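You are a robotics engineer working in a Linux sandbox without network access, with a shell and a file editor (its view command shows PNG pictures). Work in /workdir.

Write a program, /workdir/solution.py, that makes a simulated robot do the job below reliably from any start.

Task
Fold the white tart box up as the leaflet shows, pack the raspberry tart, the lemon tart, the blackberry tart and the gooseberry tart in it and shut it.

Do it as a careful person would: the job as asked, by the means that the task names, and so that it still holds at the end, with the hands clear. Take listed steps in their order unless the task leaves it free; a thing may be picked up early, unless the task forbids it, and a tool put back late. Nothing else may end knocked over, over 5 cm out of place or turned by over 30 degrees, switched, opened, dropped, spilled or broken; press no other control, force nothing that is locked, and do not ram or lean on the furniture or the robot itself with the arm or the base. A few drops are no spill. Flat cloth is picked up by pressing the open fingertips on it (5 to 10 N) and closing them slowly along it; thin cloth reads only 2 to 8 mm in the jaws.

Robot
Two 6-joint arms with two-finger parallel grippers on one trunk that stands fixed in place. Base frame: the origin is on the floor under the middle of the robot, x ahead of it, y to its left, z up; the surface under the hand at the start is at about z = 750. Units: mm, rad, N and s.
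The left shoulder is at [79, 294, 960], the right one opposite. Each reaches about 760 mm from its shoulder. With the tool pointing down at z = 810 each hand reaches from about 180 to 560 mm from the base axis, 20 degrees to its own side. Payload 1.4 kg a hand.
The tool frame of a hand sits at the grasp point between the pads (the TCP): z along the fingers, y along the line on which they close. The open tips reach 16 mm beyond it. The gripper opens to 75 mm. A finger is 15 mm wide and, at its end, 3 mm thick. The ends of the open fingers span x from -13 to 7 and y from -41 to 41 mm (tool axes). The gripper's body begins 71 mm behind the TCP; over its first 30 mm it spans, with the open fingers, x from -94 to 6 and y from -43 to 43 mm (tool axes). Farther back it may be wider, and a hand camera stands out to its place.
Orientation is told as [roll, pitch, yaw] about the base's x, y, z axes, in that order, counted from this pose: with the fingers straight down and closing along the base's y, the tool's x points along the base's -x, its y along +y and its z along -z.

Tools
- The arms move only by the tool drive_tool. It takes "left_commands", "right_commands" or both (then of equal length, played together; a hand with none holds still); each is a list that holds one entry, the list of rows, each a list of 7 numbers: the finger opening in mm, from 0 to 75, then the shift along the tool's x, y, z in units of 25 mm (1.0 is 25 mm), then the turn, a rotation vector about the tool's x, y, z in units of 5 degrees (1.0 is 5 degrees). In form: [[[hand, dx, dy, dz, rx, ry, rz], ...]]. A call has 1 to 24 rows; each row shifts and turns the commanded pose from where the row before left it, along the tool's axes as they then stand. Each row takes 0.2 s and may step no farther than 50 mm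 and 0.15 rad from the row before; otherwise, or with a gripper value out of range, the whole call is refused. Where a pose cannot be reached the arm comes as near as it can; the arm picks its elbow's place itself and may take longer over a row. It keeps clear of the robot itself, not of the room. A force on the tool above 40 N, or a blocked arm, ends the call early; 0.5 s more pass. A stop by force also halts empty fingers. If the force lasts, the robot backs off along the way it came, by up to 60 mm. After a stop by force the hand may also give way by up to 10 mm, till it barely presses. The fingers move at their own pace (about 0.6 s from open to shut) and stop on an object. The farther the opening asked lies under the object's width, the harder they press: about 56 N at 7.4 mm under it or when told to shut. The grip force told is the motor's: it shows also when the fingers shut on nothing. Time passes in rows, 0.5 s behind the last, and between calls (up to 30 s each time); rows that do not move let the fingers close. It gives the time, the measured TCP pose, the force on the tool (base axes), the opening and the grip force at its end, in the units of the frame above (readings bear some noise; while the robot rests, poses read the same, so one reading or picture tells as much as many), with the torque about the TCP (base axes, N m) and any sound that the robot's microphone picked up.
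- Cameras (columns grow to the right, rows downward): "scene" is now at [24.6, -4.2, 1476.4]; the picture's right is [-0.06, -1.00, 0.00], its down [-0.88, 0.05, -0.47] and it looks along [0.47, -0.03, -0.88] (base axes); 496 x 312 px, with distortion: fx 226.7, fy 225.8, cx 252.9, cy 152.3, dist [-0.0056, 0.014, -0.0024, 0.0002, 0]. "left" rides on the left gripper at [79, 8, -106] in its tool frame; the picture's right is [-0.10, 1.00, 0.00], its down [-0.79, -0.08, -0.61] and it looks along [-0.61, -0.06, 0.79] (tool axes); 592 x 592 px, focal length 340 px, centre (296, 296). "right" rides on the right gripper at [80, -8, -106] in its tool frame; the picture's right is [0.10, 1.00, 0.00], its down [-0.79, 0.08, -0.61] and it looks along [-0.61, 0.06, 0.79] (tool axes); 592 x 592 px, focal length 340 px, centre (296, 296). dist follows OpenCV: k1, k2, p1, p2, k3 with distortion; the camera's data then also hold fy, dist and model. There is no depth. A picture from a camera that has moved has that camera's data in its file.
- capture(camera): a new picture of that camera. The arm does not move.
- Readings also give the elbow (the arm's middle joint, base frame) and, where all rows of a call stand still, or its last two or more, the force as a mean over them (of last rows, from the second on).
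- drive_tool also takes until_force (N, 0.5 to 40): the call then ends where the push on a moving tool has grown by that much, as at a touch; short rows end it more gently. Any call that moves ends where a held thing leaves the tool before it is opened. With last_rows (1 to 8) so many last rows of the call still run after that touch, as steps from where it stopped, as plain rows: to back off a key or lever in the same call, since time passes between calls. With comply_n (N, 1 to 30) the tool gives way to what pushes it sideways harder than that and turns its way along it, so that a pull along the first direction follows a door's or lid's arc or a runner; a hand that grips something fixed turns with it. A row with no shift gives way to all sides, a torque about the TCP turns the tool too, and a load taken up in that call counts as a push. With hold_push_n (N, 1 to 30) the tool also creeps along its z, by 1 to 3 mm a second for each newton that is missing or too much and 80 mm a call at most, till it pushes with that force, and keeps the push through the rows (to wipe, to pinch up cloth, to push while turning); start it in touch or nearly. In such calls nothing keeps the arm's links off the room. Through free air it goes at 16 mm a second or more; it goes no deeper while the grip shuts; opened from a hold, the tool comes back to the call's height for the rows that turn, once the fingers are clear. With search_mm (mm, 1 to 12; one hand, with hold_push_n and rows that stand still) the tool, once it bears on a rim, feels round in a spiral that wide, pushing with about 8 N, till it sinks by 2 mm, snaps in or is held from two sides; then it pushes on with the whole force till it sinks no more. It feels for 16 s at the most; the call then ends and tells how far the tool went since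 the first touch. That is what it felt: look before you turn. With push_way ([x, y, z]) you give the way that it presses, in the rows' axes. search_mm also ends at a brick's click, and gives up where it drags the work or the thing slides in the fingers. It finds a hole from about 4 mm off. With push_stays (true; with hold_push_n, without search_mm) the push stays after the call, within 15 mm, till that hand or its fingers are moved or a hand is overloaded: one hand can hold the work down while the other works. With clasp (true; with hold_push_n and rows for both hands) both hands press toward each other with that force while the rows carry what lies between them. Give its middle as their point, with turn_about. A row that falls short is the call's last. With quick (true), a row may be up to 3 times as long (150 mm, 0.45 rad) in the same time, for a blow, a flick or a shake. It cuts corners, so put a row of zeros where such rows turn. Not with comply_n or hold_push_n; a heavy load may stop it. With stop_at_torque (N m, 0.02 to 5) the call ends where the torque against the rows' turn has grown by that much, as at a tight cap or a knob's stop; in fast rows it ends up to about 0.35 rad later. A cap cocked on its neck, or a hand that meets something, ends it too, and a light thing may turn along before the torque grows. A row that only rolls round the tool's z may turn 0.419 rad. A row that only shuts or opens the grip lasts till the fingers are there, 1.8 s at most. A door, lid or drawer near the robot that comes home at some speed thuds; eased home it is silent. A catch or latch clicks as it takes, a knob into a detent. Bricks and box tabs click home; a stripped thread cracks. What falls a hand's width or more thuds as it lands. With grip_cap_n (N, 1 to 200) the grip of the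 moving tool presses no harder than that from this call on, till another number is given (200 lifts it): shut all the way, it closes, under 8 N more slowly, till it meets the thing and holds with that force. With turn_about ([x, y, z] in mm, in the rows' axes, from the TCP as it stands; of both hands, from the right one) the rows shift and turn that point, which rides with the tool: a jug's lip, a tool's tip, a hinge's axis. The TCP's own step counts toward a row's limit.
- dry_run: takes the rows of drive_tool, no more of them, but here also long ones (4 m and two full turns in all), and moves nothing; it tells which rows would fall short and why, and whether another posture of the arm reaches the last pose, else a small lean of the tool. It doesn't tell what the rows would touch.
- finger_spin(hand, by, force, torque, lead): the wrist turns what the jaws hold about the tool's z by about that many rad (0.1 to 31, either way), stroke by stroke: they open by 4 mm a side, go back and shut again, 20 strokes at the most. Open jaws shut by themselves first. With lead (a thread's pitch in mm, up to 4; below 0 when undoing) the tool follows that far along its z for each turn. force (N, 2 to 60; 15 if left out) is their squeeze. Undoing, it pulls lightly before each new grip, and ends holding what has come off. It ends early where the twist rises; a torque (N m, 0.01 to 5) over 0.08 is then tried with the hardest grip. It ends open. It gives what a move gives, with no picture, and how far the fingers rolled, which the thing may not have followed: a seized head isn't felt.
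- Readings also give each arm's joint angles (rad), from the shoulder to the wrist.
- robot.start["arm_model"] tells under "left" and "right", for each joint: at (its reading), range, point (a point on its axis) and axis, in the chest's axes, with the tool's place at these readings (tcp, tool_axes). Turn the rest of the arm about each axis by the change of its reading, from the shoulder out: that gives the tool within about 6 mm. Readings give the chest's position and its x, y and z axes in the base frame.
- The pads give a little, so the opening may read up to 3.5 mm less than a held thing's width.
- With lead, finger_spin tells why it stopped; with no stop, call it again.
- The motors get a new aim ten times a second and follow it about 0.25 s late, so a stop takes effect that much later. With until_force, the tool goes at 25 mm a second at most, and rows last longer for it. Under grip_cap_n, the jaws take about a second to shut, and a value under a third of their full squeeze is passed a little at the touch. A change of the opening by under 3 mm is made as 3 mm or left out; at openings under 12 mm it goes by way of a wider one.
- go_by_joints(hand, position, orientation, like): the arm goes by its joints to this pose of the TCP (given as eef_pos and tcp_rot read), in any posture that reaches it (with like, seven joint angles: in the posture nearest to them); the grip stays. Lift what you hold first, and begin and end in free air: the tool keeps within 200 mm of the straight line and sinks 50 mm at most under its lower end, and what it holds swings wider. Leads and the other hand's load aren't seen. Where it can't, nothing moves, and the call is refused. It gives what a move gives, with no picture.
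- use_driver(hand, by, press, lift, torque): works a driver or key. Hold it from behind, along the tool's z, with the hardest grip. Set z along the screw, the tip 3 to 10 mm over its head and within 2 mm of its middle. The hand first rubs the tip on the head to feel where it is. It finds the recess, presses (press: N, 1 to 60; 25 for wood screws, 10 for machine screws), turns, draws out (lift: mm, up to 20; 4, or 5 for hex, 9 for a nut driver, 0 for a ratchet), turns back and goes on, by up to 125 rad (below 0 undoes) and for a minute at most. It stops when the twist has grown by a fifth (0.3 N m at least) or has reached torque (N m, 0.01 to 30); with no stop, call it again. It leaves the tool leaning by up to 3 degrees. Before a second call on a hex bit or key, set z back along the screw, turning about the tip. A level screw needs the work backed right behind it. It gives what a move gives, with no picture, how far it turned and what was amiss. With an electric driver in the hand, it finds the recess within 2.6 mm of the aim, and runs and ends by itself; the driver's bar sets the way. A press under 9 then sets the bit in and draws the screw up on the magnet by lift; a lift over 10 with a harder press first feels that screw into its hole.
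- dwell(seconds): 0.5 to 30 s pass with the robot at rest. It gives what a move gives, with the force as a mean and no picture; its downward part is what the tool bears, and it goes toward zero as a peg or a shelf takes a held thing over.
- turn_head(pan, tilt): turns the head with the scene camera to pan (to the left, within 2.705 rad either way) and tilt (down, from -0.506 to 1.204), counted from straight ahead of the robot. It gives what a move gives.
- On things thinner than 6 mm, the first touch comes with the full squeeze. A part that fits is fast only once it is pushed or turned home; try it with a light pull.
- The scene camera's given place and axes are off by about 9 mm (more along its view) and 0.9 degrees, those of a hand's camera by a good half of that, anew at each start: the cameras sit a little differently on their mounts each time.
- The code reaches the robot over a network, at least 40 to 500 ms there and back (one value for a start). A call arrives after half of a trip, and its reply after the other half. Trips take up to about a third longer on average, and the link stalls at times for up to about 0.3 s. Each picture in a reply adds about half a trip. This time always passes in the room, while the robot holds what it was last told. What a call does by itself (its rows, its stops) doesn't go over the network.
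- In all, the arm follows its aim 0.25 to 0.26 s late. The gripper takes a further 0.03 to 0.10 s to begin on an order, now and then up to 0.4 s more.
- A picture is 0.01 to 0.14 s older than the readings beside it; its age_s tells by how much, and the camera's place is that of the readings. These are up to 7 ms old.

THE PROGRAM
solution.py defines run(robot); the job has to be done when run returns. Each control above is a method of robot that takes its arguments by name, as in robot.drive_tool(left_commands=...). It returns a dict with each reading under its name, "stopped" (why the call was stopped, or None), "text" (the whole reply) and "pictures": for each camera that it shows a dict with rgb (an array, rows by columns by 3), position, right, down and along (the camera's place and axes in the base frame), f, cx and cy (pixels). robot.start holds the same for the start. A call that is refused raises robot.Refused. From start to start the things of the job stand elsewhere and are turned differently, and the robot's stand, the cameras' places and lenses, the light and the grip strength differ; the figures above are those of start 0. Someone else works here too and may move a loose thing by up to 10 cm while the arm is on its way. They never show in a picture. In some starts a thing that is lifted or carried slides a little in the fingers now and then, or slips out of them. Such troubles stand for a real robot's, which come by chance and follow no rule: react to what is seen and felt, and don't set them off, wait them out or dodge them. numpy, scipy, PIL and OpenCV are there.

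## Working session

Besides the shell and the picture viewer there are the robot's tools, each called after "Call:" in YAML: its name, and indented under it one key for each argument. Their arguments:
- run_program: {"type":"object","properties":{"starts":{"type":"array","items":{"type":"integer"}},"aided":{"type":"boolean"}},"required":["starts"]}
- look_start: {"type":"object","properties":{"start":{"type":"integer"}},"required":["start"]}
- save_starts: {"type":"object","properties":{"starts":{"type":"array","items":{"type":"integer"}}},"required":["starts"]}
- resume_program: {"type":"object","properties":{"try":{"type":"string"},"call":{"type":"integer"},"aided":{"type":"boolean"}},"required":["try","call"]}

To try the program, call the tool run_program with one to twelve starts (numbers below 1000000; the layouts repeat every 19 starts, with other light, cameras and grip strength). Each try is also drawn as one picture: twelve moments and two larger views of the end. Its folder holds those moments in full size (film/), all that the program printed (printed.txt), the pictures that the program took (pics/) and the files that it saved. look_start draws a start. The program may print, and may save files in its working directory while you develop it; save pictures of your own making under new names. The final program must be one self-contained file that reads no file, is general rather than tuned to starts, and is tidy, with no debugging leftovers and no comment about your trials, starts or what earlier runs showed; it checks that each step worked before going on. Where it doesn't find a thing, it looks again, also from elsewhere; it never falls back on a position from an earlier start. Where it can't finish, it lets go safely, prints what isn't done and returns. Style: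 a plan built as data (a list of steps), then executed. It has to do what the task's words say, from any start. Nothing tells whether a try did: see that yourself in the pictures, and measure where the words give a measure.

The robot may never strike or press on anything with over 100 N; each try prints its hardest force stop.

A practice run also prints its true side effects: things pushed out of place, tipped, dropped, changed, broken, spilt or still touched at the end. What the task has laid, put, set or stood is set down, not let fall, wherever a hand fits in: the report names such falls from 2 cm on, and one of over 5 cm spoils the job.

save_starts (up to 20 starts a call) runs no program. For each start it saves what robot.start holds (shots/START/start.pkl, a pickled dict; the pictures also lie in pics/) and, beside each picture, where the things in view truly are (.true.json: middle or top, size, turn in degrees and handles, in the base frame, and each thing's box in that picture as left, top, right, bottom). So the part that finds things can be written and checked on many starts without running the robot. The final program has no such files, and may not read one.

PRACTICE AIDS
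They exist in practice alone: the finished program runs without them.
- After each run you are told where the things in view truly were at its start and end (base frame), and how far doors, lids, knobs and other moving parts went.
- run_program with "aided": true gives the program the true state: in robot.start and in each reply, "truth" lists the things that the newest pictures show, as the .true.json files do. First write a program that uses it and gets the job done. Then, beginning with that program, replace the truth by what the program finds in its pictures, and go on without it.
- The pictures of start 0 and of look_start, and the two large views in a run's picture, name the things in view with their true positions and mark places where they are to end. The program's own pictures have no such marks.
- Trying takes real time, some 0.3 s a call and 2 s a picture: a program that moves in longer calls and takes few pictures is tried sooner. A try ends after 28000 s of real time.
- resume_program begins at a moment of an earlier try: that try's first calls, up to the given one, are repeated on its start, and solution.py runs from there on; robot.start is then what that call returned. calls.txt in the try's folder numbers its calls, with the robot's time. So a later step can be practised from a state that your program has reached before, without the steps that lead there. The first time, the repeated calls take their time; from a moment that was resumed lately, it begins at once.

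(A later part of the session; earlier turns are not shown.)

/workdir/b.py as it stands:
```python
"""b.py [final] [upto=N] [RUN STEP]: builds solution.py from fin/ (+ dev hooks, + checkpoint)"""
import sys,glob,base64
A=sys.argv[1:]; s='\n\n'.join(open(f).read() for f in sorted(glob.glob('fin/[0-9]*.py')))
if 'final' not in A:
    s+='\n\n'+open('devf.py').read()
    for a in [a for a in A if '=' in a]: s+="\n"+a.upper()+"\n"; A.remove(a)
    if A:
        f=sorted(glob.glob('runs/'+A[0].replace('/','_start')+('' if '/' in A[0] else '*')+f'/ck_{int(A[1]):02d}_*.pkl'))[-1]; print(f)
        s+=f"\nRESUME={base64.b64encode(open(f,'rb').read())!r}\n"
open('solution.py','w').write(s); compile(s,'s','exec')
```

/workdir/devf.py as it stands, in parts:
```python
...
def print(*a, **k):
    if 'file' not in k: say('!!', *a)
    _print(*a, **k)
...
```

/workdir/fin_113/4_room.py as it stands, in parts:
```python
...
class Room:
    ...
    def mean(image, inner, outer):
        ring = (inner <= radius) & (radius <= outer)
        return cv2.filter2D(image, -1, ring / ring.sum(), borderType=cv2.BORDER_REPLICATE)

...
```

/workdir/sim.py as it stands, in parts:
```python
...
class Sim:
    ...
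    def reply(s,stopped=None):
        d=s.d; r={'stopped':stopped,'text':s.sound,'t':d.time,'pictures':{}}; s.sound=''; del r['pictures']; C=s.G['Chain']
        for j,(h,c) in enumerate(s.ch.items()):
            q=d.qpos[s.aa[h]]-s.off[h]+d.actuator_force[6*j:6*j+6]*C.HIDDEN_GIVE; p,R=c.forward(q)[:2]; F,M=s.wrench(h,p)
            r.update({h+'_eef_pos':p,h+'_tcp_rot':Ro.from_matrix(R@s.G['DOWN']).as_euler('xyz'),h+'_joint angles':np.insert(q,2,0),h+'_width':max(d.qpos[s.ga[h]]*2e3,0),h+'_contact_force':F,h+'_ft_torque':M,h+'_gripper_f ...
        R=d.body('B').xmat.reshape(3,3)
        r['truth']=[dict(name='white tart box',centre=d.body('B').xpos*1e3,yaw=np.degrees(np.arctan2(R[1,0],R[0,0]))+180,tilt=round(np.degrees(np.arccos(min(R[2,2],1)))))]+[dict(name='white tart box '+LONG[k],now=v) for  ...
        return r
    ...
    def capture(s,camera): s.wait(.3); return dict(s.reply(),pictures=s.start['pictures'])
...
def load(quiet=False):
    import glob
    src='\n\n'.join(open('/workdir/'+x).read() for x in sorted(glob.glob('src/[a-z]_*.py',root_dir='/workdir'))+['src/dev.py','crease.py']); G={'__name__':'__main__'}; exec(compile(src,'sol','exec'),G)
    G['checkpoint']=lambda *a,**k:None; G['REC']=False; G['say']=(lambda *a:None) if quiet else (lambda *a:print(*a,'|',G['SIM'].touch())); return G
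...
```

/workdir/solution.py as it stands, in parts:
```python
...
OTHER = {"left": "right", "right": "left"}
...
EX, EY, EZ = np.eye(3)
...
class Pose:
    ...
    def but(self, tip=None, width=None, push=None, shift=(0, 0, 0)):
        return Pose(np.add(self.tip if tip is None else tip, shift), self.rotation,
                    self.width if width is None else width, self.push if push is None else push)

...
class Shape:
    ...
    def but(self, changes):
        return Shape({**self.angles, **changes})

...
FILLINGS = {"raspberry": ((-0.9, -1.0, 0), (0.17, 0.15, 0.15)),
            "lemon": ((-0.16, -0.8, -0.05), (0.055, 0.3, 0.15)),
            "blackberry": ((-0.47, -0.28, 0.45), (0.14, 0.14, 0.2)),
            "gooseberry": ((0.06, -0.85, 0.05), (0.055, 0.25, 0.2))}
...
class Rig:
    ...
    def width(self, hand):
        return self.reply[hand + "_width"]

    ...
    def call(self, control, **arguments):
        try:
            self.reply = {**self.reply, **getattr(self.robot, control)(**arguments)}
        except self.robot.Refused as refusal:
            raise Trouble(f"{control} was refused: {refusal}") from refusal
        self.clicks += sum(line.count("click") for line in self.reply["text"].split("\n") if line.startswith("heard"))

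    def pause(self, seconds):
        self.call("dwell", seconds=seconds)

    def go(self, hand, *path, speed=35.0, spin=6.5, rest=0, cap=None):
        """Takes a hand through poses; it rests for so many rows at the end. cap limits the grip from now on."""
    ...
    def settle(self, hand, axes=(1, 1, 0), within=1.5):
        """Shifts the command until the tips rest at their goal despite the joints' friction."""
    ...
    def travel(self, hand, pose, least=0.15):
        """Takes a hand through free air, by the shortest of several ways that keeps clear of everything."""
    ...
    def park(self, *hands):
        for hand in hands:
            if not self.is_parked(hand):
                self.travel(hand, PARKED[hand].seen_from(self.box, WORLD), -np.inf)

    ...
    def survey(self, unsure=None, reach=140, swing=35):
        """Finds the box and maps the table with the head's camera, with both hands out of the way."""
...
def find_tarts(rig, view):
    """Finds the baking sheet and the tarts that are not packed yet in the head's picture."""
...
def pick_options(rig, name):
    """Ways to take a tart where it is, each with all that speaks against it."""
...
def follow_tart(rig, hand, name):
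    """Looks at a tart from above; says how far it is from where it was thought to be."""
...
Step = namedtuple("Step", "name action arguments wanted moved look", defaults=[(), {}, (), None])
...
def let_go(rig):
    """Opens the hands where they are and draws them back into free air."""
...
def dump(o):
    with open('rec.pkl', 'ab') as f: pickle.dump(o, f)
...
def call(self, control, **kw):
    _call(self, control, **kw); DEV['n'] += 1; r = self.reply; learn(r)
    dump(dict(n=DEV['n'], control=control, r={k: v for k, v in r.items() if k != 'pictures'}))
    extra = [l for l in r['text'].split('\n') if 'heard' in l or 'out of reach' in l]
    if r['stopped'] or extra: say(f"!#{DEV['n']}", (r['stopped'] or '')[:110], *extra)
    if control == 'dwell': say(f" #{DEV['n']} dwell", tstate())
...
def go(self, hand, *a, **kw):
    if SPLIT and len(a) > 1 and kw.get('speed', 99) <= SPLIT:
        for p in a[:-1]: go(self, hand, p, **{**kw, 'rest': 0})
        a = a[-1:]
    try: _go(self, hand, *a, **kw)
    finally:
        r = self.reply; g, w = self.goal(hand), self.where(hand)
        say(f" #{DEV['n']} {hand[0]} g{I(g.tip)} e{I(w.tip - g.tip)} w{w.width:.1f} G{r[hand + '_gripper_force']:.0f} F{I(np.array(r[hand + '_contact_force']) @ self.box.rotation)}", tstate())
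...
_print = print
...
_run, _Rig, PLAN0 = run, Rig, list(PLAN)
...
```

View /workdir/v/a.png

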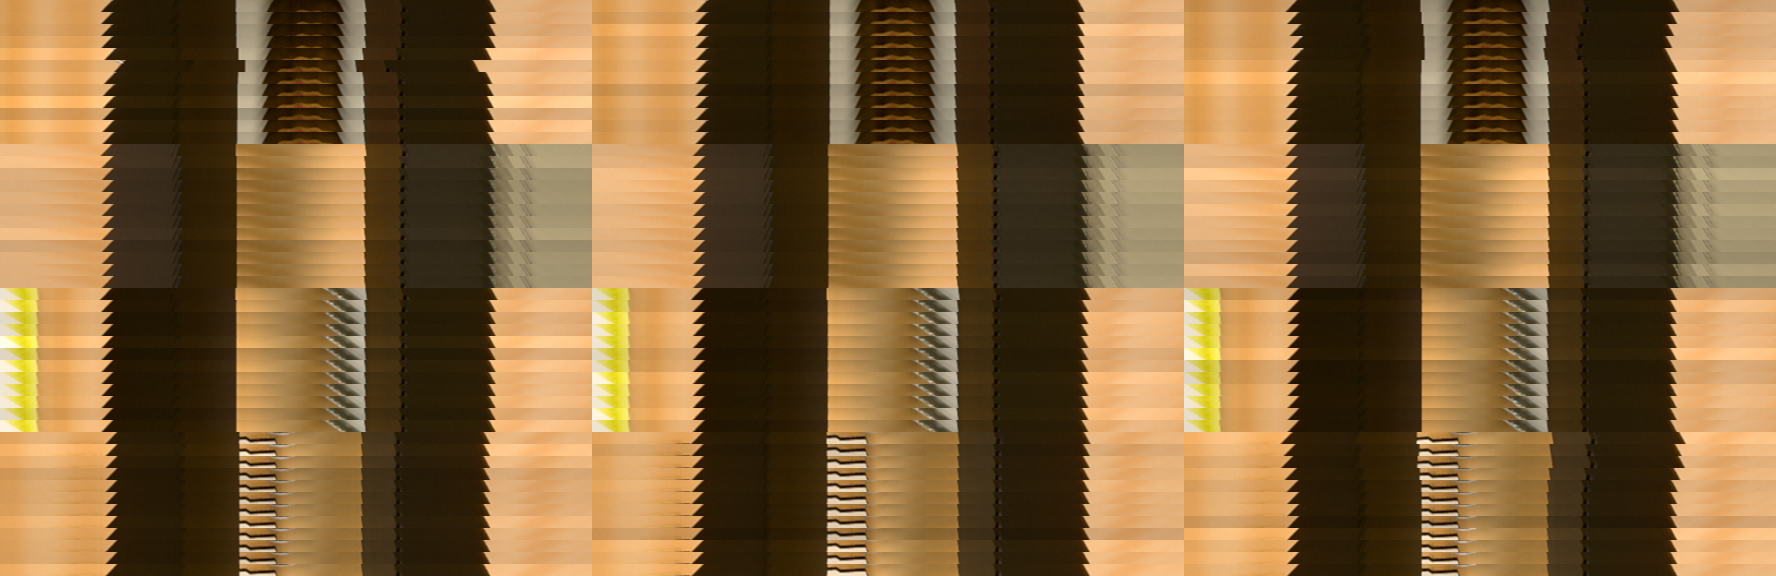

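```bash
cd /workdir && cat > bu.py <<'E'
import pickle, glob, numpy as np, cv2
for s in (2021,1019):
  for f in sorted(glob.glob(f'runs/136_start{s}/burst_*.pkl')):
    ws,first,last,dur=pickle.load(open(f,'rb'))
    gaps=[]
    for im,_ in ws:
        g=im[14:17].astype(float).mean((0,2))
        d=np.diff(g)
        l=90+np.argmin(d[90:140]); r=460+np.argmax(d[460:510])
        def sub(i,sg):
            w=np.maximum(sg*d[i-2:i+3],0); return (w*np.arange(i-2,i+3)).sum()/w.sum()
        gaps.append(sub(r,1)-sub(l,-1))
    gaps=np.array(gaps); w=float(last.split('/')[0])+(gaps-gaps[-1])/3.0
    print(s,f.split('burst_')[1][:-4].ljust(15),first.ljust(10),last,' '.join(f'{x:.1f}' for x in w[:14]))
E
python3 bu.py; sed -n '/def go(/,/def travel/p' fin/*.py | head -120
```

```text
2021 A_gooseberry_0  48.0/3.3   47.1/1.1 48.5 48.2 48.2 48.1 45.8 38.7 46.2 47.0 47.0 47.1 47.1 47.2 47.1 47.1
2021 A_gooseberry_1  46.5/0.9   46.5/1.0 46.5 46.5 46.5 46.5 46.5 46.5 46.5 46.5 46.5 46.5 46.5 46.5 46.5 46.5
2021 A_gooseberry_2  47.7/0.9   47.4/1.6 48.0 46.7 44.8 43.7 43.2 47.0 47.3 47.4 47.6 47.5 47.5 47.4 47.4 47.4
2021 A_lemon_0       48.7/8.4   47.4/1.5 48.3 47.8 47.6 47.3 47.3 47.4 47.4 47.4 47.4 47.4 47.4 47.4 47.4 47.4
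2021 A_lemon_1       48.4/3.9   47.7/1.4 47.9 47.8 47.7 47.7 47.7 47.7 47.7 47.7 47.7 47.7 47.7 47.7 47.8 47.7
2021 A_lemon_2       48.4/7.1   47.4/2.2 47.8 47.5 47.4 47.4 47.3 47.3 47.4 47.4 47.4 47.4 47.4 47.3 47.4 47.4
2021 E_blackberry_0  49.0/7.8   47.7/1.5 48.8 47.9 47.7 47.7 47.7 47.7 47.7 47.7 47.7 47.7 47.7 47.7 47.7 47.7
2021 E_blackberry_1  50.5/9.4   48.0/1.8 49.5 48.1 48.0 48.0 48.0 48.0 48.0 48.0 48.0 48.0 48.0 48.0 48.0 48.0
2021 E_blackberry_2  46.8/3.9   46.5/2.3 46.6 46.5 46.4 46.5 46.5 46.5 46.5 46.5 46.5 46.5 46.5 46.5 46.5 46.5
2021 H_raspberry_0   45.6/4.7   45.3/3.0 45.4 45.2 45.2 45.3 45.3 45.3 45.3 45.3 45.3 45.3 45.3 45.3 45.3 45.3
2021 H_raspberry_1   49.3/3.7   48.7/1.2 49.2 48.8 48.7 48.7 48.7 48.7 48.7 48.7 48.7 48.7 48.7 48.7 48.7 48.7
2021 H_raspberry_2   51.1/13.5  46.8/2.9 51.9 49.5 51.4 48.8 47.3 46.9 46.8 46.8 46.8 46.8 46.8 46.8 46.8 46.8
1019 A_gooseberry_0  48.3/10.2  46.5/2.8 47.0 46.5 46.5 46.5 46.5 46.5 46.5 46.5 46.5 46.5 46.5 46.5 46.5 46.5
1019 A_gooseberry_1  48.6/9.5   47.1/2.0 47.6 47.1 47.0 47.1 47.0 47.0 47.0 47.0 47.0 47.1 47.0 47.0 47.0 47.0
1019 A_gooseberry_2  48.0/4.0   47.7/1.9 48.0 47.9 50.0 49.9 47.7 48.0 47.7 47.7 47.7 47.7 47.7 47.7 47.7 47.7
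1019 A_lemon_0       47.7/8.1   46.5/2.7 47.1 46.5 46.5 46.5 46.5 46.5 46.5 46.5 46.5 46.5 46.5 46.5 46.5 46.5
1019 A_lemon_1       49.2/6.3   48.3/1.9 48.7 48.4 48.3 48.3 48.4 48.4 48.4 48.4 48.4 48.4 48.4 48.4 48.4 48.4
1019 A_lemon_2       48.6/5.3   47.7/1.5 47.9 47.7 47.7 47.7 47.7 47.7 47.7 47.7 47.7 47.7 47.7 47.7 47.7 47.7
1019 E_blackberry_0  50.1/0.7   50.1/1.1 50.3 50.2 50.2 50.2 50.2 50.2 50.2 50.2 50.2 50.2 50.2 50.2 50.1 50.1
1019 E_blackberry_1  51.0/9.0   48.6/1.8 49.3 48.7 48.7 48.7 49.1 48.6 48.6 48.6 48.6 48.6 48.6 48.6 48.6 48.6
1019 E_blackberry_2  50.7/0.7   50.7/0.5 50.6 50.6 50.6 50.6 50.6 50.6 50.6 50.6 50.6 50.6 50.7 50.6 50.7 50.7
1019 H_raspberry_0   48.9/4.3   48.3/1.9 48.4 48.3 48.3 48.3 48.3 48.3 48.3 48.3 48.3 48.3 48.3 48.3 48.3 48.3
1019 H_raspberry_1   49.8/12.3  48.0/1.8 49.0 48.1 48.0 48.0 48.0 48.0 48.0 48.0 48.0 48.0 48.0 48.0 48.0 48.0
1019 H_raspberry_2   48.0/2.2   48.0/2.6 48.0 48.0 48.0 48.0 48.0 48.0 48.0 48.0 48.0 48.0 48.0 48.0 48.0 48.0
    def go(self, hand, *path, speed=35.0, spin=6.5, rest=0, cap=None):
        """Takes a hand through poses; it rests for so many rows at the end. cap limits the grip from now on."""
        arm = self.arms[hand]
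        poses = fill(arm.goal, [self.for_arm(hand, pose) for pose in path], speed, spin)
        rows = arm.rows_for(poses + poses[-1:] * rest)
        while rows:
            extra, arm.cap = ({}, arm.cap) if cap in (None, arm.cap) else ({"grip_cap_n": cap}, cap)
            before = self.reply
            self.call("drive_tool", **{hand + "_commands": [[row for row, _ in rows[:24]]]}, **extra)
            stop, short = self.reply["stopped"], re.search(hand + OUT_OF_REACH, self.reply["text"])
            done = int(re.search(r"row (\d+)", stop)[1]) if stop and "row" in stop else min(len(rows), 24)
            (arm.q, arm.lead, arm.sent, arm.goal), rows = rows[done - 1][1], rows[done:]
            if stop:
                self.restore(OTHER[hand], before)
            if stop or short:
                self.stay(hand)
                if stop and (arm.holding or "left the tool" not in stop):
                    raise Trouble(stop)
                if short and not (short[1] and float(short[1]) < 4 and float(short[2]) < 0.1):
                    raise Trouble(f"the {hand} arm is in the robot's own way")
                rows = arm.rows_for([state[-1] for _, state in rows] or poses[-1:] * bool(stop))
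            if arm.holding and self.width(hand) < 0.8:
                raise Trouble(f"the {hand} hand has lost its hold")

    def stay(self, hand):
        """Makes the place that a hand has got to its command."""
        position, turns, joints = (list(self.reply[hand + key]) for key in ("_eef_pos", "_tcp_rot", "_joint angles"))
        with suppress(Trouble):
            self.call("go_by_joints", hand=hand, position=position, orientation=turns, like=joints)
        self.arms[hand].take_over(self.reply, self.arms[hand].goal.width)

    def restore(self, hand, before):
        """A stop leaves the resting hand slack as well; if it was pressing, it presses again."""
        arm, goal = self.arms[hand], self.goal(hand)
        arm.take_over(before, goal.width)
        if goal.push.any():
            self.go(hand, goal)

    def settle(self, hand, axes=(1, 1, 0), within=1.5):
        """Shifts the command until the tips rest at their goal despite the joints' friction."""
        arm = self.arms[hand]
        for _ in range(2):
            miss = self.miss(hand) * axes
            if np.linalg.norm(miss) > within:
                arm.trim = np.clip(arm.trim - 0.7 * self.box.rotation @ miss, -12, 12)
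                self.go(hand, self.goal(hand))

    def gap(self, balls):
        """How far balls of the base frame are from the things and from the card, in any shape that it may have."""
        local = np.concatenate([self.box.local(balls[..., :3]), balls[..., 3:]], -1)
        gaps = np.min([shape.gap(local) for shape in (self.shape, *self.other_shapes)], 0)
        return np.minimum(gaps, self.room.gap(balls)) if self.room else gaps

    def clearance(self, hand, postures, width):
        """The share of a safe distance that the arm keeps on a way; that distance grows from what its ends have."""
        postures = np.r_[[self.arms[hand].q], postures]
        other, balls = self.arms[OTHER[hand]], self.arms[hand].balls(postures, width)
        own = np.minimum(gap_between(balls, other.balls(other.q, other.goal.width)), body_gap(balls[:, :-7]))
        gaps, growth = np.minimum(self.gap(balls), 3.2 * (own - 21)), 6 * np.arange(len(postures))
        safe = np.minimum(np.minimum(gaps[0] + growth, gaps[-1] + growth[::-1]), SAFE_GAP)
        return 1 - ((safe - gaps) / (np.maximum(safe, 0) + 10)).max()

    def detour(self, hand, way, width):
        """Bends a way that passes close to something at random till it keeps clearer; gives it and its clearance."""
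        arm, chance, widest = self.arms[hand], np.random.default_rng(0), self.clearance(hand, way, width)
        knots = np.r_[[arm.q], way][np.linspace(0, len(way), 5).round().astype(int)]
        for _ in range(250):
            tried = knots + np.outer((0, *chance.random(3), 0), chance.normal(0, 0.15, 6))
            if widest < 0.7 and (arm.chain.room(tried) >= np.minimum(arm.chain.room(knots), 0.15)).all():
                if (share := self.clearance(hand, joint_path(tried), width)) > widest + 0.01:
                    knots, way, widest = tried, joint_path(tried), share
        return way, widest

    def travel(self, hand, pose, least=0.15):
```

```bash
cd /workdir && cat > bu.py <<'E'
import pickle, glob, numpy as np, cv2
for s in (2021,1019):
  R=[]
  for f in sorted(glob.glob(f'runs/136_start{s}/burst_*.pkl')):
    ws,first,last,dur=pickle.load(open(f,'rb'))
    gaps=[]
    for im,_ in ws:
        g=im[14:17].astype(float).mean((0,2))
        d=np.diff(g)
        l=90+np.argmin(d[90:140]); r=460+np.argmax(d[460:510])
        def sub(i,sg):
            w=np.maximum(sg*d[i-2:i+3],0); return (w*np.arange(i-2,i+3)).sum()/w.sum()
        gaps.append(sub(r,1)-sub(l,-1))
    R.append((f,first,last,np.array(gaps)))
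  x=np.array([float(r[2].split('/')[0]) for r in R]); y=np.array([r[3][-1] for r in R])
  p=np.polyfit(y,x,1); print(s,1/p[0],np.std(np.polyval(p,y)-x))
  for f,first,last,g in R:
    print(s,f.split('burst_')[1][:-4].ljust(15),first.ljust(10),last,' '.join(f'{x:.1f}' for x in np.polyval(p,g)[:9]))
E
python3 bu.py; sed -n '/^TART_GRIP/,/^def pack/p' fin/8_steps.py; grep -n "RIM\b" fin/[1-7]*.py | head
```

```text
2021 4.1127993979112265 0.0888782482045492
2021 A_gooseberry_0  48.0/3.3   47.1/1.1 48.1 47.8 47.8 47.8 46.1 40.9 46.4 46.9 46.9
2021 A_gooseberry_1  46.5/0.9   46.5/1.0 46.4 46.4 46.5 46.5 46.5 46.4 46.5 46.5 46.4
2021 A_gooseberry_2  47.7/0.9   47.4/1.6 47.7 46.7 45.4 44.6 44.2 47.0 47.2 47.2 47.4
2021 A_lemon_0       48.7/8.4   47.4/1.5 48.1 47.7 47.6 47.4 47.4 47.4 47.5 47.5 47.5
2021 A_lemon_1       48.4/3.9   47.7/1.4 48.0 47.9 47.8 47.8 47.8 47.8 47.8 47.8 47.8
2021 A_lemon_2       48.4/7.1   47.4/2.2 47.7 47.5 47.4 47.4 47.4 47.4 47.4 47.4 47.4
2021 E_blackberry_0  49.0/7.8   47.7/1.5 48.6 47.9 47.7 47.7 47.7 47.7 47.7 47.7 47.7
2021 E_blackberry_1  50.5/9.4   48.0/1.8 49.2 48.2 48.1 48.1 48.1 48.1 48.1 48.1 48.1
2021 E_blackberry_2  46.8/3.9   46.5/2.3 46.6 46.5 46.5 46.5 46.5 46.5 46.5 46.5 46.5
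2021 H_raspberry_0   45.6/4.7   45.3/3.0 45.5 45.4 45.4 45.4 45.4 45.4 45.4 45.4 45.4
2021 H_raspberry_1   49.3/3.7   48.7/1.2 49.0 48.7 48.6 48.6 48.6 48.6 48.6 48.6 48.6
2021 H_raspberry_2   51.1/13.5  46.8/2.9 50.4 48.6 50.0 48.1 47.0 46.7 46.6 46.6 46.6
1019 3.7696730312007682 0.29598866141658686
1019 A_gooseberry_0  48.3/10.2  46.5/2.8 47.2 46.9 46.9 46.9 46.9 46.9 46.9 46.9 46.9
1019 A_gooseberry_1  48.6/9.5   47.1/2.0 47.8 47.4 47.4 47.4 47.4 47.4 47.4 47.4 47.4
1019 A_gooseberry_2  48.0/4.0   47.7/1.9 48.1 48.0 49.6 49.6 47.9 48.1 47.9 47.8 47.8
1019 A_lemon_0       47.7/8.1   46.5/2.7 47.0 46.5 46.5 46.5 46.5 46.5 46.5 46.5 46.5
1019 A_lemon_1       49.2/6.3   48.3/1.9 48.3 48.1 48.0 48.0 48.1 48.1 48.1 48.1 48.1
1019 A_lemon_2       48.6/5.3   47.7/1.5 47.7 47.5 47.5 47.5 47.5 47.5 47.5 47.5 47.5
1019 E_blackberry_0  50.1/0.7   50.1/1.1 50.1 50.1 50.0 50.0 50.0 50.0 50.0 50.0 50.0
1019 E_blackberry_1  51.0/9.0   48.6/1.8 49.8 49.3 49.3 49.3 49.6 49.2 49.2 49.2 49.2
1019 E_blackberry_2  50.7/0.7   50.7/0.5 50.6 50.6 50.6 50.6 50.6 50.6 50.6 50.6 50.6
1019 H_raspberry_0   48.9/4.3   48.3/1.9 48.3 48.2 48.2 48.2 48.2 48.2 48.2 48.2 48.2
1019 H_raspberry_1   49.8/12.3  48.0/1.8 48.4 47.7 47.6 47.6 47.7 47.7 47.7 47.7 47.7
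1019 H_raspberry_2   48.0/2.2   48.0/2.6 47.7 47.7 47.7 47.7 47.7 47.7 47.7 47.7 47.7
TART_GRIP, TART_JAWS = 2.5, 47  # The jaws stop at this force, and in any case at this opening.
OVER_WALL, SHUTTING_PLACE = 67, (410, -130, 0)


def at_tart(middle, yaw, lean, width):
    """The fingers on both sides of a tart's rim."""
    rotation = attitude(yaw, lean)
    return Pose(np.r_[middle[:2], RIM] + rotation @ [3, 0, 10], rotation, width)


def tart_options(rig, middle, others, width):
    """Ways to stand round a tart, clear of the card and of the other tarts; the details are the leans."""
    choices = list(product(range(0, 360, 15), TART_LEANS))
    poses = [at_tart(middle, yaw, lean, width) for yaw, lean in choices]
    balls = np.array([pose.balls() for pose in poses])
    gaps = np.minimum(rig.shape.gap(balls + [0, 0, 5, 0]), rig.shape.gap(balls + [0, 0, 25, 0]))
    for other in others:
        beside_it = np.maximum(np.linalg.norm(balls[..., :2] - other[:2], axis=-1) - TART_RADIUS, 0)
        gaps = np.minimum(gaps, (np.hypot(beside_it, np.maximum(balls[..., 2] - RIM - 2, 0)) - balls[..., 3]).min(-1))
    return [Option(hand, max(0, 9 - gap) + lean / 10, [pose.but(shift=OVER_WALL * EZ), pose], lean)
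            for (_, lean), pose, gap in zip(choices, poses, gaps) for hand in HANDS if gap > -1]


def pick_options(rig, name):
    """Ways to take a tart where it is, each with all that speaks against it."""
    tarts = {other: rig.box.local(middle) for other, middle in rig.all_tarts().items()}
    middle = tarts.pop(name)
    options = tart_options(rig, middle, tarts.values(), 74) or tart_options(rig, middle, tarts.values(), 62)
    if not options:
        raise Trouble(f"there is no room round the {name} tart")
    outward = middle - rig.box.local(rig.sheet.origin)
    outward /= np.linalg.norm(outward[:2])
    high = rig.comfort([rig.box], [option._replace(poses=option.poses[:1]) for option in options], 5)[0]
    comfort = np.minimum(high, rig.comfort([rig.box], options, -30)[0])
    return [option._replace(cost=option.cost + AT_EASE - min(room, AT_EASE)
                            + 6 * abs(np.prod(outward @ option.poses[1].rotation @ [[0, 1], [1, 0], [0, 0]])))
            for option, room in zip(options, comfort)]


def place_options(rig, name, picks):
    """Ways to set a tart in its place, each burdened with the best way to take it with that hand and lean."""
    others = [rig.packed.get(other, np.r_[SLOTS[other], RIM]) for other in SLOTS
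              if other in rig.packed or list(SLOTS).index(other) < list(SLOTS).index(name)]
    shifts = plan_grid((0, 0), 8, 2, RIM).reshape(-1, 3)
    spots = shifts + np.r_[SLOTS[name], 0]
    crowding = sum(np.maximum(0, 66 - np.linalg.norm(spots - other, axis=1)) ** 2 for other in others)
    spot = spots[(crowding + 0.4 * (shifts ** 2).sum(1)).argmin()]
    burden = {(option.hand, option.detail): option.cost for option in sorted(picks, key=lambda option: -option.cost)}
    return [option._replace(cost=option.cost + burden[option.hand, option.detail])
            for option in tart_options(rig, spot, others, 62) if burden.get((option.hand, option.detail), np.inf) < 30]


def route(pick, place, width=TART_JAWS):
    """The way of a tart: low over the table, and just over the wall near the box."""
    poses = [pick.toward(place, share) for share in np.linspace(0, 1, 12)]
    return [pose.but(width=width, shift=EZ * np.interp(np.abs(pose.tip[:2]).max(), (140, 180), (OVER_WALL, 34)))
            for pose in poses]


def best_route(rig, name):
    picks = pick_options(rig, name)
    places = place_options(rig, name, picks)
    if not places:
        raise Trouble(f"the {name} tart is out of reach")
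    options = []
    for i in np.argsort(-rig.worth([rig.box], places)[0])[:12]:
        place = places[i]
        alike = sorted((pick for pick in picks if (pick.hand, pick.detail) == (place.hand, place.detail)),
                       key=lambda pick: pick.cost)[:8]
        for pick in alike:
            way = route(pick.poses[1], place.poses[1])
            turning = np.linalg.norm(rotvec(way[0].rotation.T @ way[-1].rotation))
            gap = rig.shape.gap(np.array([pose.but(width=55).balls() for pose in way])).min()
            options.append(Option(place.hand, place.cost + pick.cost - alike[0].cost + turning + 2 * max(0, 12 - gap),
                                  way + place.poses[1:], (pick.poses[1], place.poses[1])))
    return options[rig.worth([rig.box], options, -20)[0].argmax()]


def spot_tarts(rig, hand, near):
    """The tarts that a hand's camera sees about this point, in the box frame as that hand has it."""
    view, offset = rig.view(hand), rig.arms[hand].offset
    discs = [disc._replace(middle=disc.middle + offset)
             for disc in find_discs(view, rig.box.world(near) - offset, 130, TABLE + RIM - offset[2], 0.35)]
    return {name: rig.box.local(middle) for name, middle in name_tarts(discs, rig.haunts()).items()}


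def follow_tart(rig, hand, name):
    """Looks at a tart from above; says how far it is from where it was thought to be."""
    middle = rig.box.local(rig.tarts[name])
    seen = spot_tarts(rig, hand, middle).get(name)
    if seen is None:
        raise Trouble(f"the {name} tart is not where it should be")
    rig.tarts[name] = rig.box.world(seen)
    if np.abs(seen[:2] - SLOTS[name]).max() < 16:
        rig.packed[name] = seen
    return (seen - middle) * [1, 1, 0]


def holds_tart(rig, hand):
    """Whether the jaws press on something of a tart's width. So light a grip is read more than once."""
    forces = []
    for _ in range(3):
        rig.pause(0.5)
        forces.append(rig.reply[hand + "_gripper_force"])
    return rig.width(hand) < 55 and np.mean(forces) > 0.55


def make_ready(rig):
    """Slides the box to where the tarts can be set in and, if one place serves for both, the lid be shut."""
    find_tarts(rig, rig.survey())
    demands = [place_options(rig, name, pick_options(rig, name)) for name in FILLINGS if name not in rig.packed]
    demands = [options for options in demands if options]
    place = best_place(rig, demands + lid_demands(rig), SHUTTING_PLACE, 0.03, BASE)
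    if min(rig.worth([place], options).max() for options in demands) < 5:
        place = best_place(rig, demands, SHUTTING_PLACE, 0.02, BASE)
    bring(rig, place)


def pack(rig, name):
fin/4_room.py:3:TART_RADIUS, RIM, SHEET = 26.5, 21.5, 85.0  # A tart's radius and top, and half of the baking sheet's side.
```

```bash
cd /workdir && for s in 1019 2021 58 76 111 114; do echo == $s; cat runs/135_start$s/grip.txt | cut -c1-150 | head -40; done | head -120; cat xg.py | head -8
```

```text
== 1019
# A raspberry left 0
A 68.1/0.0 J46.5/2.6 = 46.5/2.5
A 66.6/0.1 J47.1/2.4 = 47.1/2.3 up 47.1/1.9 z779 z779
A 67.2/0.0 J46.2/2.6 = 46.2/2.7
A 67.2/0.1 47.7/1.6 = 47.7/1.8
A 66.6/0.1 J47.1/2.4 = 47.1/2.5
A 67.2/0.0 J46.2/2.9 = 46.2/2.7
A 68.1/0.1 J45.9/3.1 = 45.9/3.0 up 45.9/2.9 z780 z780
pic A raspberry 95
# B lemon left 0
B 57.0/0.0 54.0/0.1 49.5/1.5 46.8/2.6 = 46.8/2.5
B 57.0/0.0 54.0/0.1 J49.5/1.2 48.3/1.0 = 48.3/0.9 up 48.3/0.3 z779 z779
B 57.3/0.0 54.3/0.1 51.3/0.0 J46.8/1.1 = 46.8/1.2
B 56.7/0.0 53.7/0.0 50.7/0.0 J46.8/1.4 = 46.8/1.1
B 56.7/0.1 53.7/0.1 50.7/0.1 J48.3/1.8 = 48.3/1.1
B 57.3/0.0 54.3/0.1 51.3/0.1 J46.5/1.2 = 46.5/1.1
B 57.3/0.0 54.3/0.0 51.3/0.1 J46.8/0.8 = 46.8/0.6 up 46.8/1.3 z779 z779
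pic B lemon 173
# C blackberry left 0
C 58.8/0.1 55.8/0.0 52.8/0.7 50.4/0.8 47.1/2.6 = 47.1/2.2
C 59.1/0.0 56.1/0.0 53.1/0.1 J49.2/1.4 46.8/0.4 = 46.8/0.8 up 46.8/0.7 z779 z780
C 58.8/0.1 55.8/0.0 52.8/0.1 49.8/0.1 J45.6/1.7 = 45.6/1.8
C 59.4/0.0 56.4/0.0 53.4/0.1 50.4/0.1 J45.6/2.9 = 45.6/2.0
C 59.4/0.1 56.4/0.0 53.4/0.0 50.4/0.0 J45.9/0.9 = 45.9/1.2
C 58.8/0.1 55.8/0.1 52.8/0.0 49.8/0.2 J47.1/0.1 = 47.1/0.5
C 59.1/0.0 56.1/0.0 53.1/0.1 50.1/0.1 J45.6/1.6 = 45.6/1.6 up 45.6/1.8 z780 z780
pic C blackberry 258
# D gooseberry left 0
D 54.6/0.0 51.6/0.8 49.2/1.2 = 49.2/0.8
D 55.2/0.1 52.2/0.1 J47.7/1.5 = 47.7/1.3 up 47.7/1.2 z780 z781
D 54.9/0.2 51.9/0.1 J47.4/1.5 = 47.4/1.5
D 55.2/0.1 52.2/0.0 J47.7/1.5 = 47.7/1.4
D 54.6/0.1 51.6/0.1 J48.0/1.3 = 48.0/1.7
D 54.9/0.1 51.9/0.2 J47.4/1.1 = 47.4/1.3
D 55.5/0.1 52.5/0.0 J47.7/1.8 = 47.7/1.6 up 47.7/1.1 z780 z781
pic D gooseberry 329
== 2021
# B raspberry left 0
B 57.0/0.0 53.9/0.1 51.1/0.8 J47.4/1.9 = 47.4/1.8
B 57.4/0.0 54.2/0.2 49.0/1.0 J48.0/2.2 = 48.0/2.0 up 48.0/2.1 z779 z780
B 57.0/0.0 53.9/0.0 51.1/0.7 J47.4/1.5 = 47.4/1.5
B 57.4/0.1 54.2/0.1 49.0/0.9 48.0/1.3 = 48.0/1.0
B 57.4/0.1 54.2/0.1 J50.8/0.1 J47.7/1.5 = 47.7/1.4
B 56.7/0.2 53.9/0.0 50.8/0.4 J47.1/1.6 = 47.1/1.7
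B 57.4/0.2 54.2/0.2 52.1/0.0 48.4/2.0 = 48.4/1.8 up 48.4/1.9 z779 z779
pic B raspberry 111
# C lemon left 0
C 58.9/0.1 56.1/0.1 53.0/0.0 J50.2/1.1 J46.5/2.6 = 46.5/2.6
C 58.6/0.1 55.5/0.1 52.7/0.2 J49.9/1.0 J46.2/2.9 = 46.2/2.8 up 46.2/2.5 z779 z780
C 59.2/0.0 56.1/0.1 53.3/0.0 J48.4/1.5 47.1/1.8 = 47.1/1.5
C 59.2/0.1 56.1/0.1 53.0/0.0 50.2/0.6 J46.5/0.6 = 46.5/1.3
C 59.5/0.1 56.4/0.0 53.6/0.1 47.7/1.0 46.8/1.4 = 46.8/1.6
C 58.9/0.0 55.8/0.0 53.0/0.1 49.9/0.7 J46.2/1.5 = 46.2/1.3
C 59.2/0.1 56.4/0.1 53.3/0.0 50.5/0.7 J46.8/0.9 = 46.8/1.1 up 46.8/1.8 z781 z781
pic C lemon 200
# D blackberry left 0
D 54.6/0.1 51.8/0.7 48.0/1.3 = 48.0/1.4
D 54.9/0.1 52.1/0.8 J48.4/1.3 = 48.4/1.1 up 48.4/1.0 z781 z781
D 55.2/0.0 52.4/0.0 J48.0/1.0 = 48.0/1.2
D 55.2/0.1 52.1/0.2 J48.4/1.3 = 48.4/1.3
D 55.2/0.1 52.4/0.0 J48.0/1.9 = 48.0/2.4
D 54.9/0.1 52.1/0.2 J48.4/2.0 = 48.4/1.9
D 55.5/0.0 52.4/0.1 J48.7/3.2 = 48.7/2.6 up 48.7/2.2 z780 z781
pic D blackberry 271
# A gooseberry left 0
A 67.6/0.2 J47.1/0.4 = 47.1/0.9
A 67.3/0.0 J47.1/1.1 = 47.1/0.8 up 47.1/1.3 z781 z781
A 67.0/0.0 J47.1/0.8 = 47.1/0.8
A 67.0/0.1 J46.8/0.5 = 46.8/0.9
A 66.7/0.0 J46.8/0.4 = 46.8/0.5
A 67.0/0.1 J46.8/0.6 = 46.8/0.8
A 66.7/0.1 J47.4/0.1 = 47.4/0.6 up 47.4/0.6 z781 z781
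pic A gooseberry 337
== 58
# D raspberry left 0
D 55.0/0.0 52.1/0.8 46.4/1.7 = 48.7/1.0
D 54.6/0.0 51.9/0.1 J48.9/0.4 = 48.9/0.8 up 48.9/0.5 z780 z780
D 54.8/0.2 51.9/0.1 J48.1/1.2 = 48.1/1.2
D 55.0/0.1 52.1/0.2 J49.4/0.7 = 49.4/0.5
D 55.4/0.0 52.5/0.1 J47.2/0.9 = 47.2/1.0
D 55.2/0.0 52.3/0.1 J47.5/1.5 = 47.5/1.1
D 54.6/0.1 51.7/0.4 48.9/5.4 = 48.1/2.4 up 48.1/0.6 z778 z778
pic D raspberry 103
# A lemon left 0
A 66.4/0.2 J46.4/1.6 = 46.4/1.8
A 67.4/0.1 48.9/1.8 = 48.9/2.2 up 49.1/2.4 z779 z780
A 67.0/0.1 47.7/1.4 = 47.7/2.2
A 66.6/0.0 51.0/2.2 = 51.0/1.8
A 67.0/0.0 48.5/1.9 = 48.5/2.2
A 66.8/0.1 49.4/1.6 = 49.4/1.7
A 67.2/0.0 48.7/1.6 = 45.4/2.2 up 45.4/2.6 z777 z778
pic A lemon 159
# B blackberry left 0
B 56.9/0.0 54.0/0.0 49.1/1.1 J47.9/1.1 = 47.9/1.2
B 56.7/0.1 53.8/0.0 50.8/0.8 J46.6/2.2 = 46.6/1.9 up 46.6/2.5 z781 z781
B 56.7/0.1 53.5/0.0 J50.6/0.3 46.8/2.7 = 46.4/2.2
B 56.5/0.0 53.5/0.1 J50.6/0.9 47.7/8.3 = 47.0/3.6
B 56.9/0.0 54.0/0.1 50.8/0.4 J48.1/1.2 = 48.1/1.2
B 56.9/0.0 54.0/0.0 48.9/0.7 J46.4/1.8 = 46.4/1.5
B 57.5/0.2 54.6/0.1 48.9/1.0 J46.4/1.7 = 46.4/1.7 up 46.6/2.0 z780 z780
pic B blackberry 239
# C gooseberry left 0
C 58.6/0.0 55.6/0.0 52.5/0.2 J49.8/0.8 46.2/3.9 = 45.8/3.0
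C 58.8/0.1 55.6/0.0 52.7/0.0 J50.0/1.4 47.0/0.8 = 47.0/0.7 up 47.0/1.6 z780 z780
C 59.0/0.1 56.1/0.1 53.1/0.1 50.2/0.2 J47.0/0.9 = 47.0/1.0
C 59.0/0.1 56.1/0.1 53.1/0.1 50.2/0.1 J46.2/1.6 = 46.2/0.9
C 59.2/0.0 56.3/0.1 53.1/0.1 50.2/0.1 J46.2/1.6 = 46.2/1.3
C 59.0/0.2 56.1/0.0 53.1/0.0 50.2/0.1 J46.0/1.3 = 46.0/1.0
C 59.0/0.1 56.1/0.1 52.9/0.0 50.0/0.0 J46.0/1.3 = 46.0/1.5 up 46.2/2.0 z779 z779
pic C gooseberry 326
== 76
# B raspberry left 0
B 57.0/0.0 54.0/0.1 J51.1/0.9 J47.5/2.2 = 47.5/2.4
B 56.5/0.0 53.5/0.1 J50.9/0.7 J48.1/1.9 = 48.1/2.1 up 48.1/1.7 z780 z780
B 57.1/0.0 54.1/0.0 51.3/1.3 J47.7/1.6 = 47.7/2.0
B 56.7/0.1 53.7/0.1 J50.9/0.9 J47.2/2.3 = 47.2/2.3
B 57.3/0.1 54.3/0.0 J49.6/1.2 48.0/1.8 = 48.0/1.8
B 57.0/0.1 54.0/0.0 51.1/1.0 J47.5/2.0 = 47.5/2.1
B 56.5/0.1 53.5/0.0 J50.9/0.9 J48.1/1.8 = 48.1/1.9 up 48.1/2.0 z781 z781
METHODS = {'A': (2.5, (68, 47)), 'B': (200, (57, 54, 51, 48)), 'C': (200, (59, 56, 53, 50, 47)), 'D': (200, (55, 52, 49))}
def note(*a):
    with open('grip.txt', 'a') as f: _print(*a, file=f)
def wg(rig, hand): return f"{rig.width(hand):.1f}/{rig.reply[hand + '_gripper_force']:.1f}"
def trial(rig, name, m):
    cap, widths = METHODS[m]
    find_tarts(rig, rig.survey())
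    options = pick_options(rig, name)
```

```bash
cd /workdir && cat > xg3.py <<'E'
METHODS = {'G': (2.5, 50), 'M': (2.5, 49), 'K': (1.5, 50), 'L': (1.0, 49)}
def note(*a):
    with open('grip.txt', 'a') as f: _print(*a, file=f)
def wg(rig, hand): return f"{rig.width(hand):.1f}/{rig.reply[hand + '_gripper_force']:.1f}"
def trial(rig, name, m):
    cap, target = METHODS[m]
    find_tarts(rig, rig.survey())
    options = pick_options(rig, name)
    hand, _, (_, pick), lean = min(options, key=lambda o: o.cost)
    rig.park(OTHER[hand]); rig.travel(hand, pick.but(shift=82 * EZ))
    for height in (50, 24):
        pick = pick.but(shift=follow_tart(rig, hand, name)); rig.go(hand, pick.but(shift=height * EZ), speed=10, rest=1)
    rig.settle(hand, within=3); rig.go(hand, pick, speed=6, rest=1)
    note('#', m, name, hand, lean)
    for k in range(8 * DEV['burst']):
        rig.go(hand, pick.but(width=68), rest=1, cap=cap)
        rig.call('drive_tool', **{hand + '_commands': [[[target, 0, 0, 0.01, 0, 0, 0]]]}); first = wg(rig, hand); t0 = rig.reply['t']
        ws = []
        for _ in range(11):
            im = rig.robot.capture(camera=hand)['pictures'][hand]; ws.append((im['rgb'][380:420].copy(), im.get('age_s')))
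        rig.pause(0.5); note('burst', m, name, first, wg(rig, hand), f"{rig.reply['t'] - t0:.1f}")
        pickle.dump((ws, first, wg(rig, hand), rig.reply['t'] - t0), open(f'burst_{m}_{name}_{k}.pkl', 'wb'))
        rig.go(hand, pick.but(width=74), rest=1, cap=200)
    def rel(): return np.array(DEV['T'][name]['centre']) - rig.reply[hand + '_eef_pos']
    for k in range(0 if DEV['burst'] else CYCLES):
        s = []
        rig.go(hand, pick.but(width=68), rest=1, cap=cap)
        n = DEV['n']; held = pick.but(width=target)
        rig.go(hand, held, rest=14)
        s.append(('J' if DEV['n'] - n > 1 else '') + wg(rig, hand))
        if k % 2 == 0:
            rig.pause(0.5); r0 = rel(); n = DEV['n']; s.append(wg(rig, hand))
            up = held.but(shift=30 * EZ)
            rig.go(hand, up, speed=7)
            rig.go(hand, up.but(shift=(32, 0, 0)), up.but(shift=(-32, 0, 20)), up, speed=16, rest=1)
            s.append(f"up{'J' * (DEV['n'] - n - 2)} {wg(rig, hand)} slip {np.round(rel() - r0).astype(int).tolist()}")
            rig.go(hand, held.but(shift=8 * EZ), speed=6); rig.go(hand, held, speed=3, rest=1)
            s.append(wg(rig, hand))
            if np.abs(rel() - r0).max() > 8:
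                note(m, *s, 'LOST'); break
        note(m, *s)
        rig.go(hand, pick.but(width=74), rest=1, cap=200)
    rig.go(hand, pick.but(width=66, shift=50 * EZ), speed=10, rest=1, cap=200)
    follow_tart(rig, hand, name); note('pic', m, name, DEV['n'])
    rig.go(hand, pick.but(width=62, shift=82 * EZ), speed=10)
CYCLES = 14
def trials(rig):
    k = int(abs(rig.robot.start['left_eef_pos'][0] * 10)); ms = list('GMKL')
    rig.pause(0.5); t0 = rig.reply['t']
    for _ in range(3): rig.robot.capture(camera='left')
    rig.pause(0.5); dt = (rig.reply['t'] - t0 - 0.5) / 3.7
    note('frame', round(dt, 2)); DEV['burst'] = dt < 0.2
    for i, name in enumerate(FILLINGS):
        try: trial(rig, name, ms[(i + k) % len(ms)])
        except Trouble as t: note('trouble', name, t); let_go(rig)
PLAN0[2:] = [Step("trials", trials)]
E
python3 b.py tries=99 && cat xg3.py >> solution.py && python3 -c "import ast;ast.parse(open('solution.py').read())" && tail -75 solution.py | head -22
```

```text
    PLAN[:] = PLAN0[first:UPTO]; g['Rig'] = lambda r: rig
    try: _run(robot)
    except KeyError as e: say('!! CRASH', '' if 'enough' in str(e) else traceback.format_exc()[-900:])
    except Exception: say('!! CRASH', traceback.format_exc()[-900:])
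    finally: g['Rig'] = _Rig
    if UPTO < len(PLAN0): DEV['step'] = UPTO; checkpoint(rig, UPTO)
    say(f"== end #{DEV['n']} t{rig.reply['t']:.0f}", tstate())
_see_lid = see_lid
def see_lid(rig):
    _see_lid(rig); say('* see_lid', I([rig.shape[k] for k in (*HINGES, 'flap')]), tstate())
PRE = 0; DZ = 0; DY = 0
_lower_lid, _tuck_options = lower_lid, tuck_options
def lower_lid(rig):
    if PRE and not rig.attempt: fold_flap(rig, "flap", FLAP_FOLD, SHUTTING_PLACE)
    _lower_lid(rig)
def tuck_options(rig):
    return [o._replace(poses=[p.but(shift=(0, DY, DZ)) for p in o.poses]) if not rig.attempt else o for o in _tuck_options(rig)]

TRIES=99
METHODS = {'G': (2.5, 50), 'M': (2.5, 49), 'K': (1.5, 50), 'L': (1.0, 49)}
def note(*a):
    with open('grip.txt', 'a') as f: _print(*a, file=f)
```

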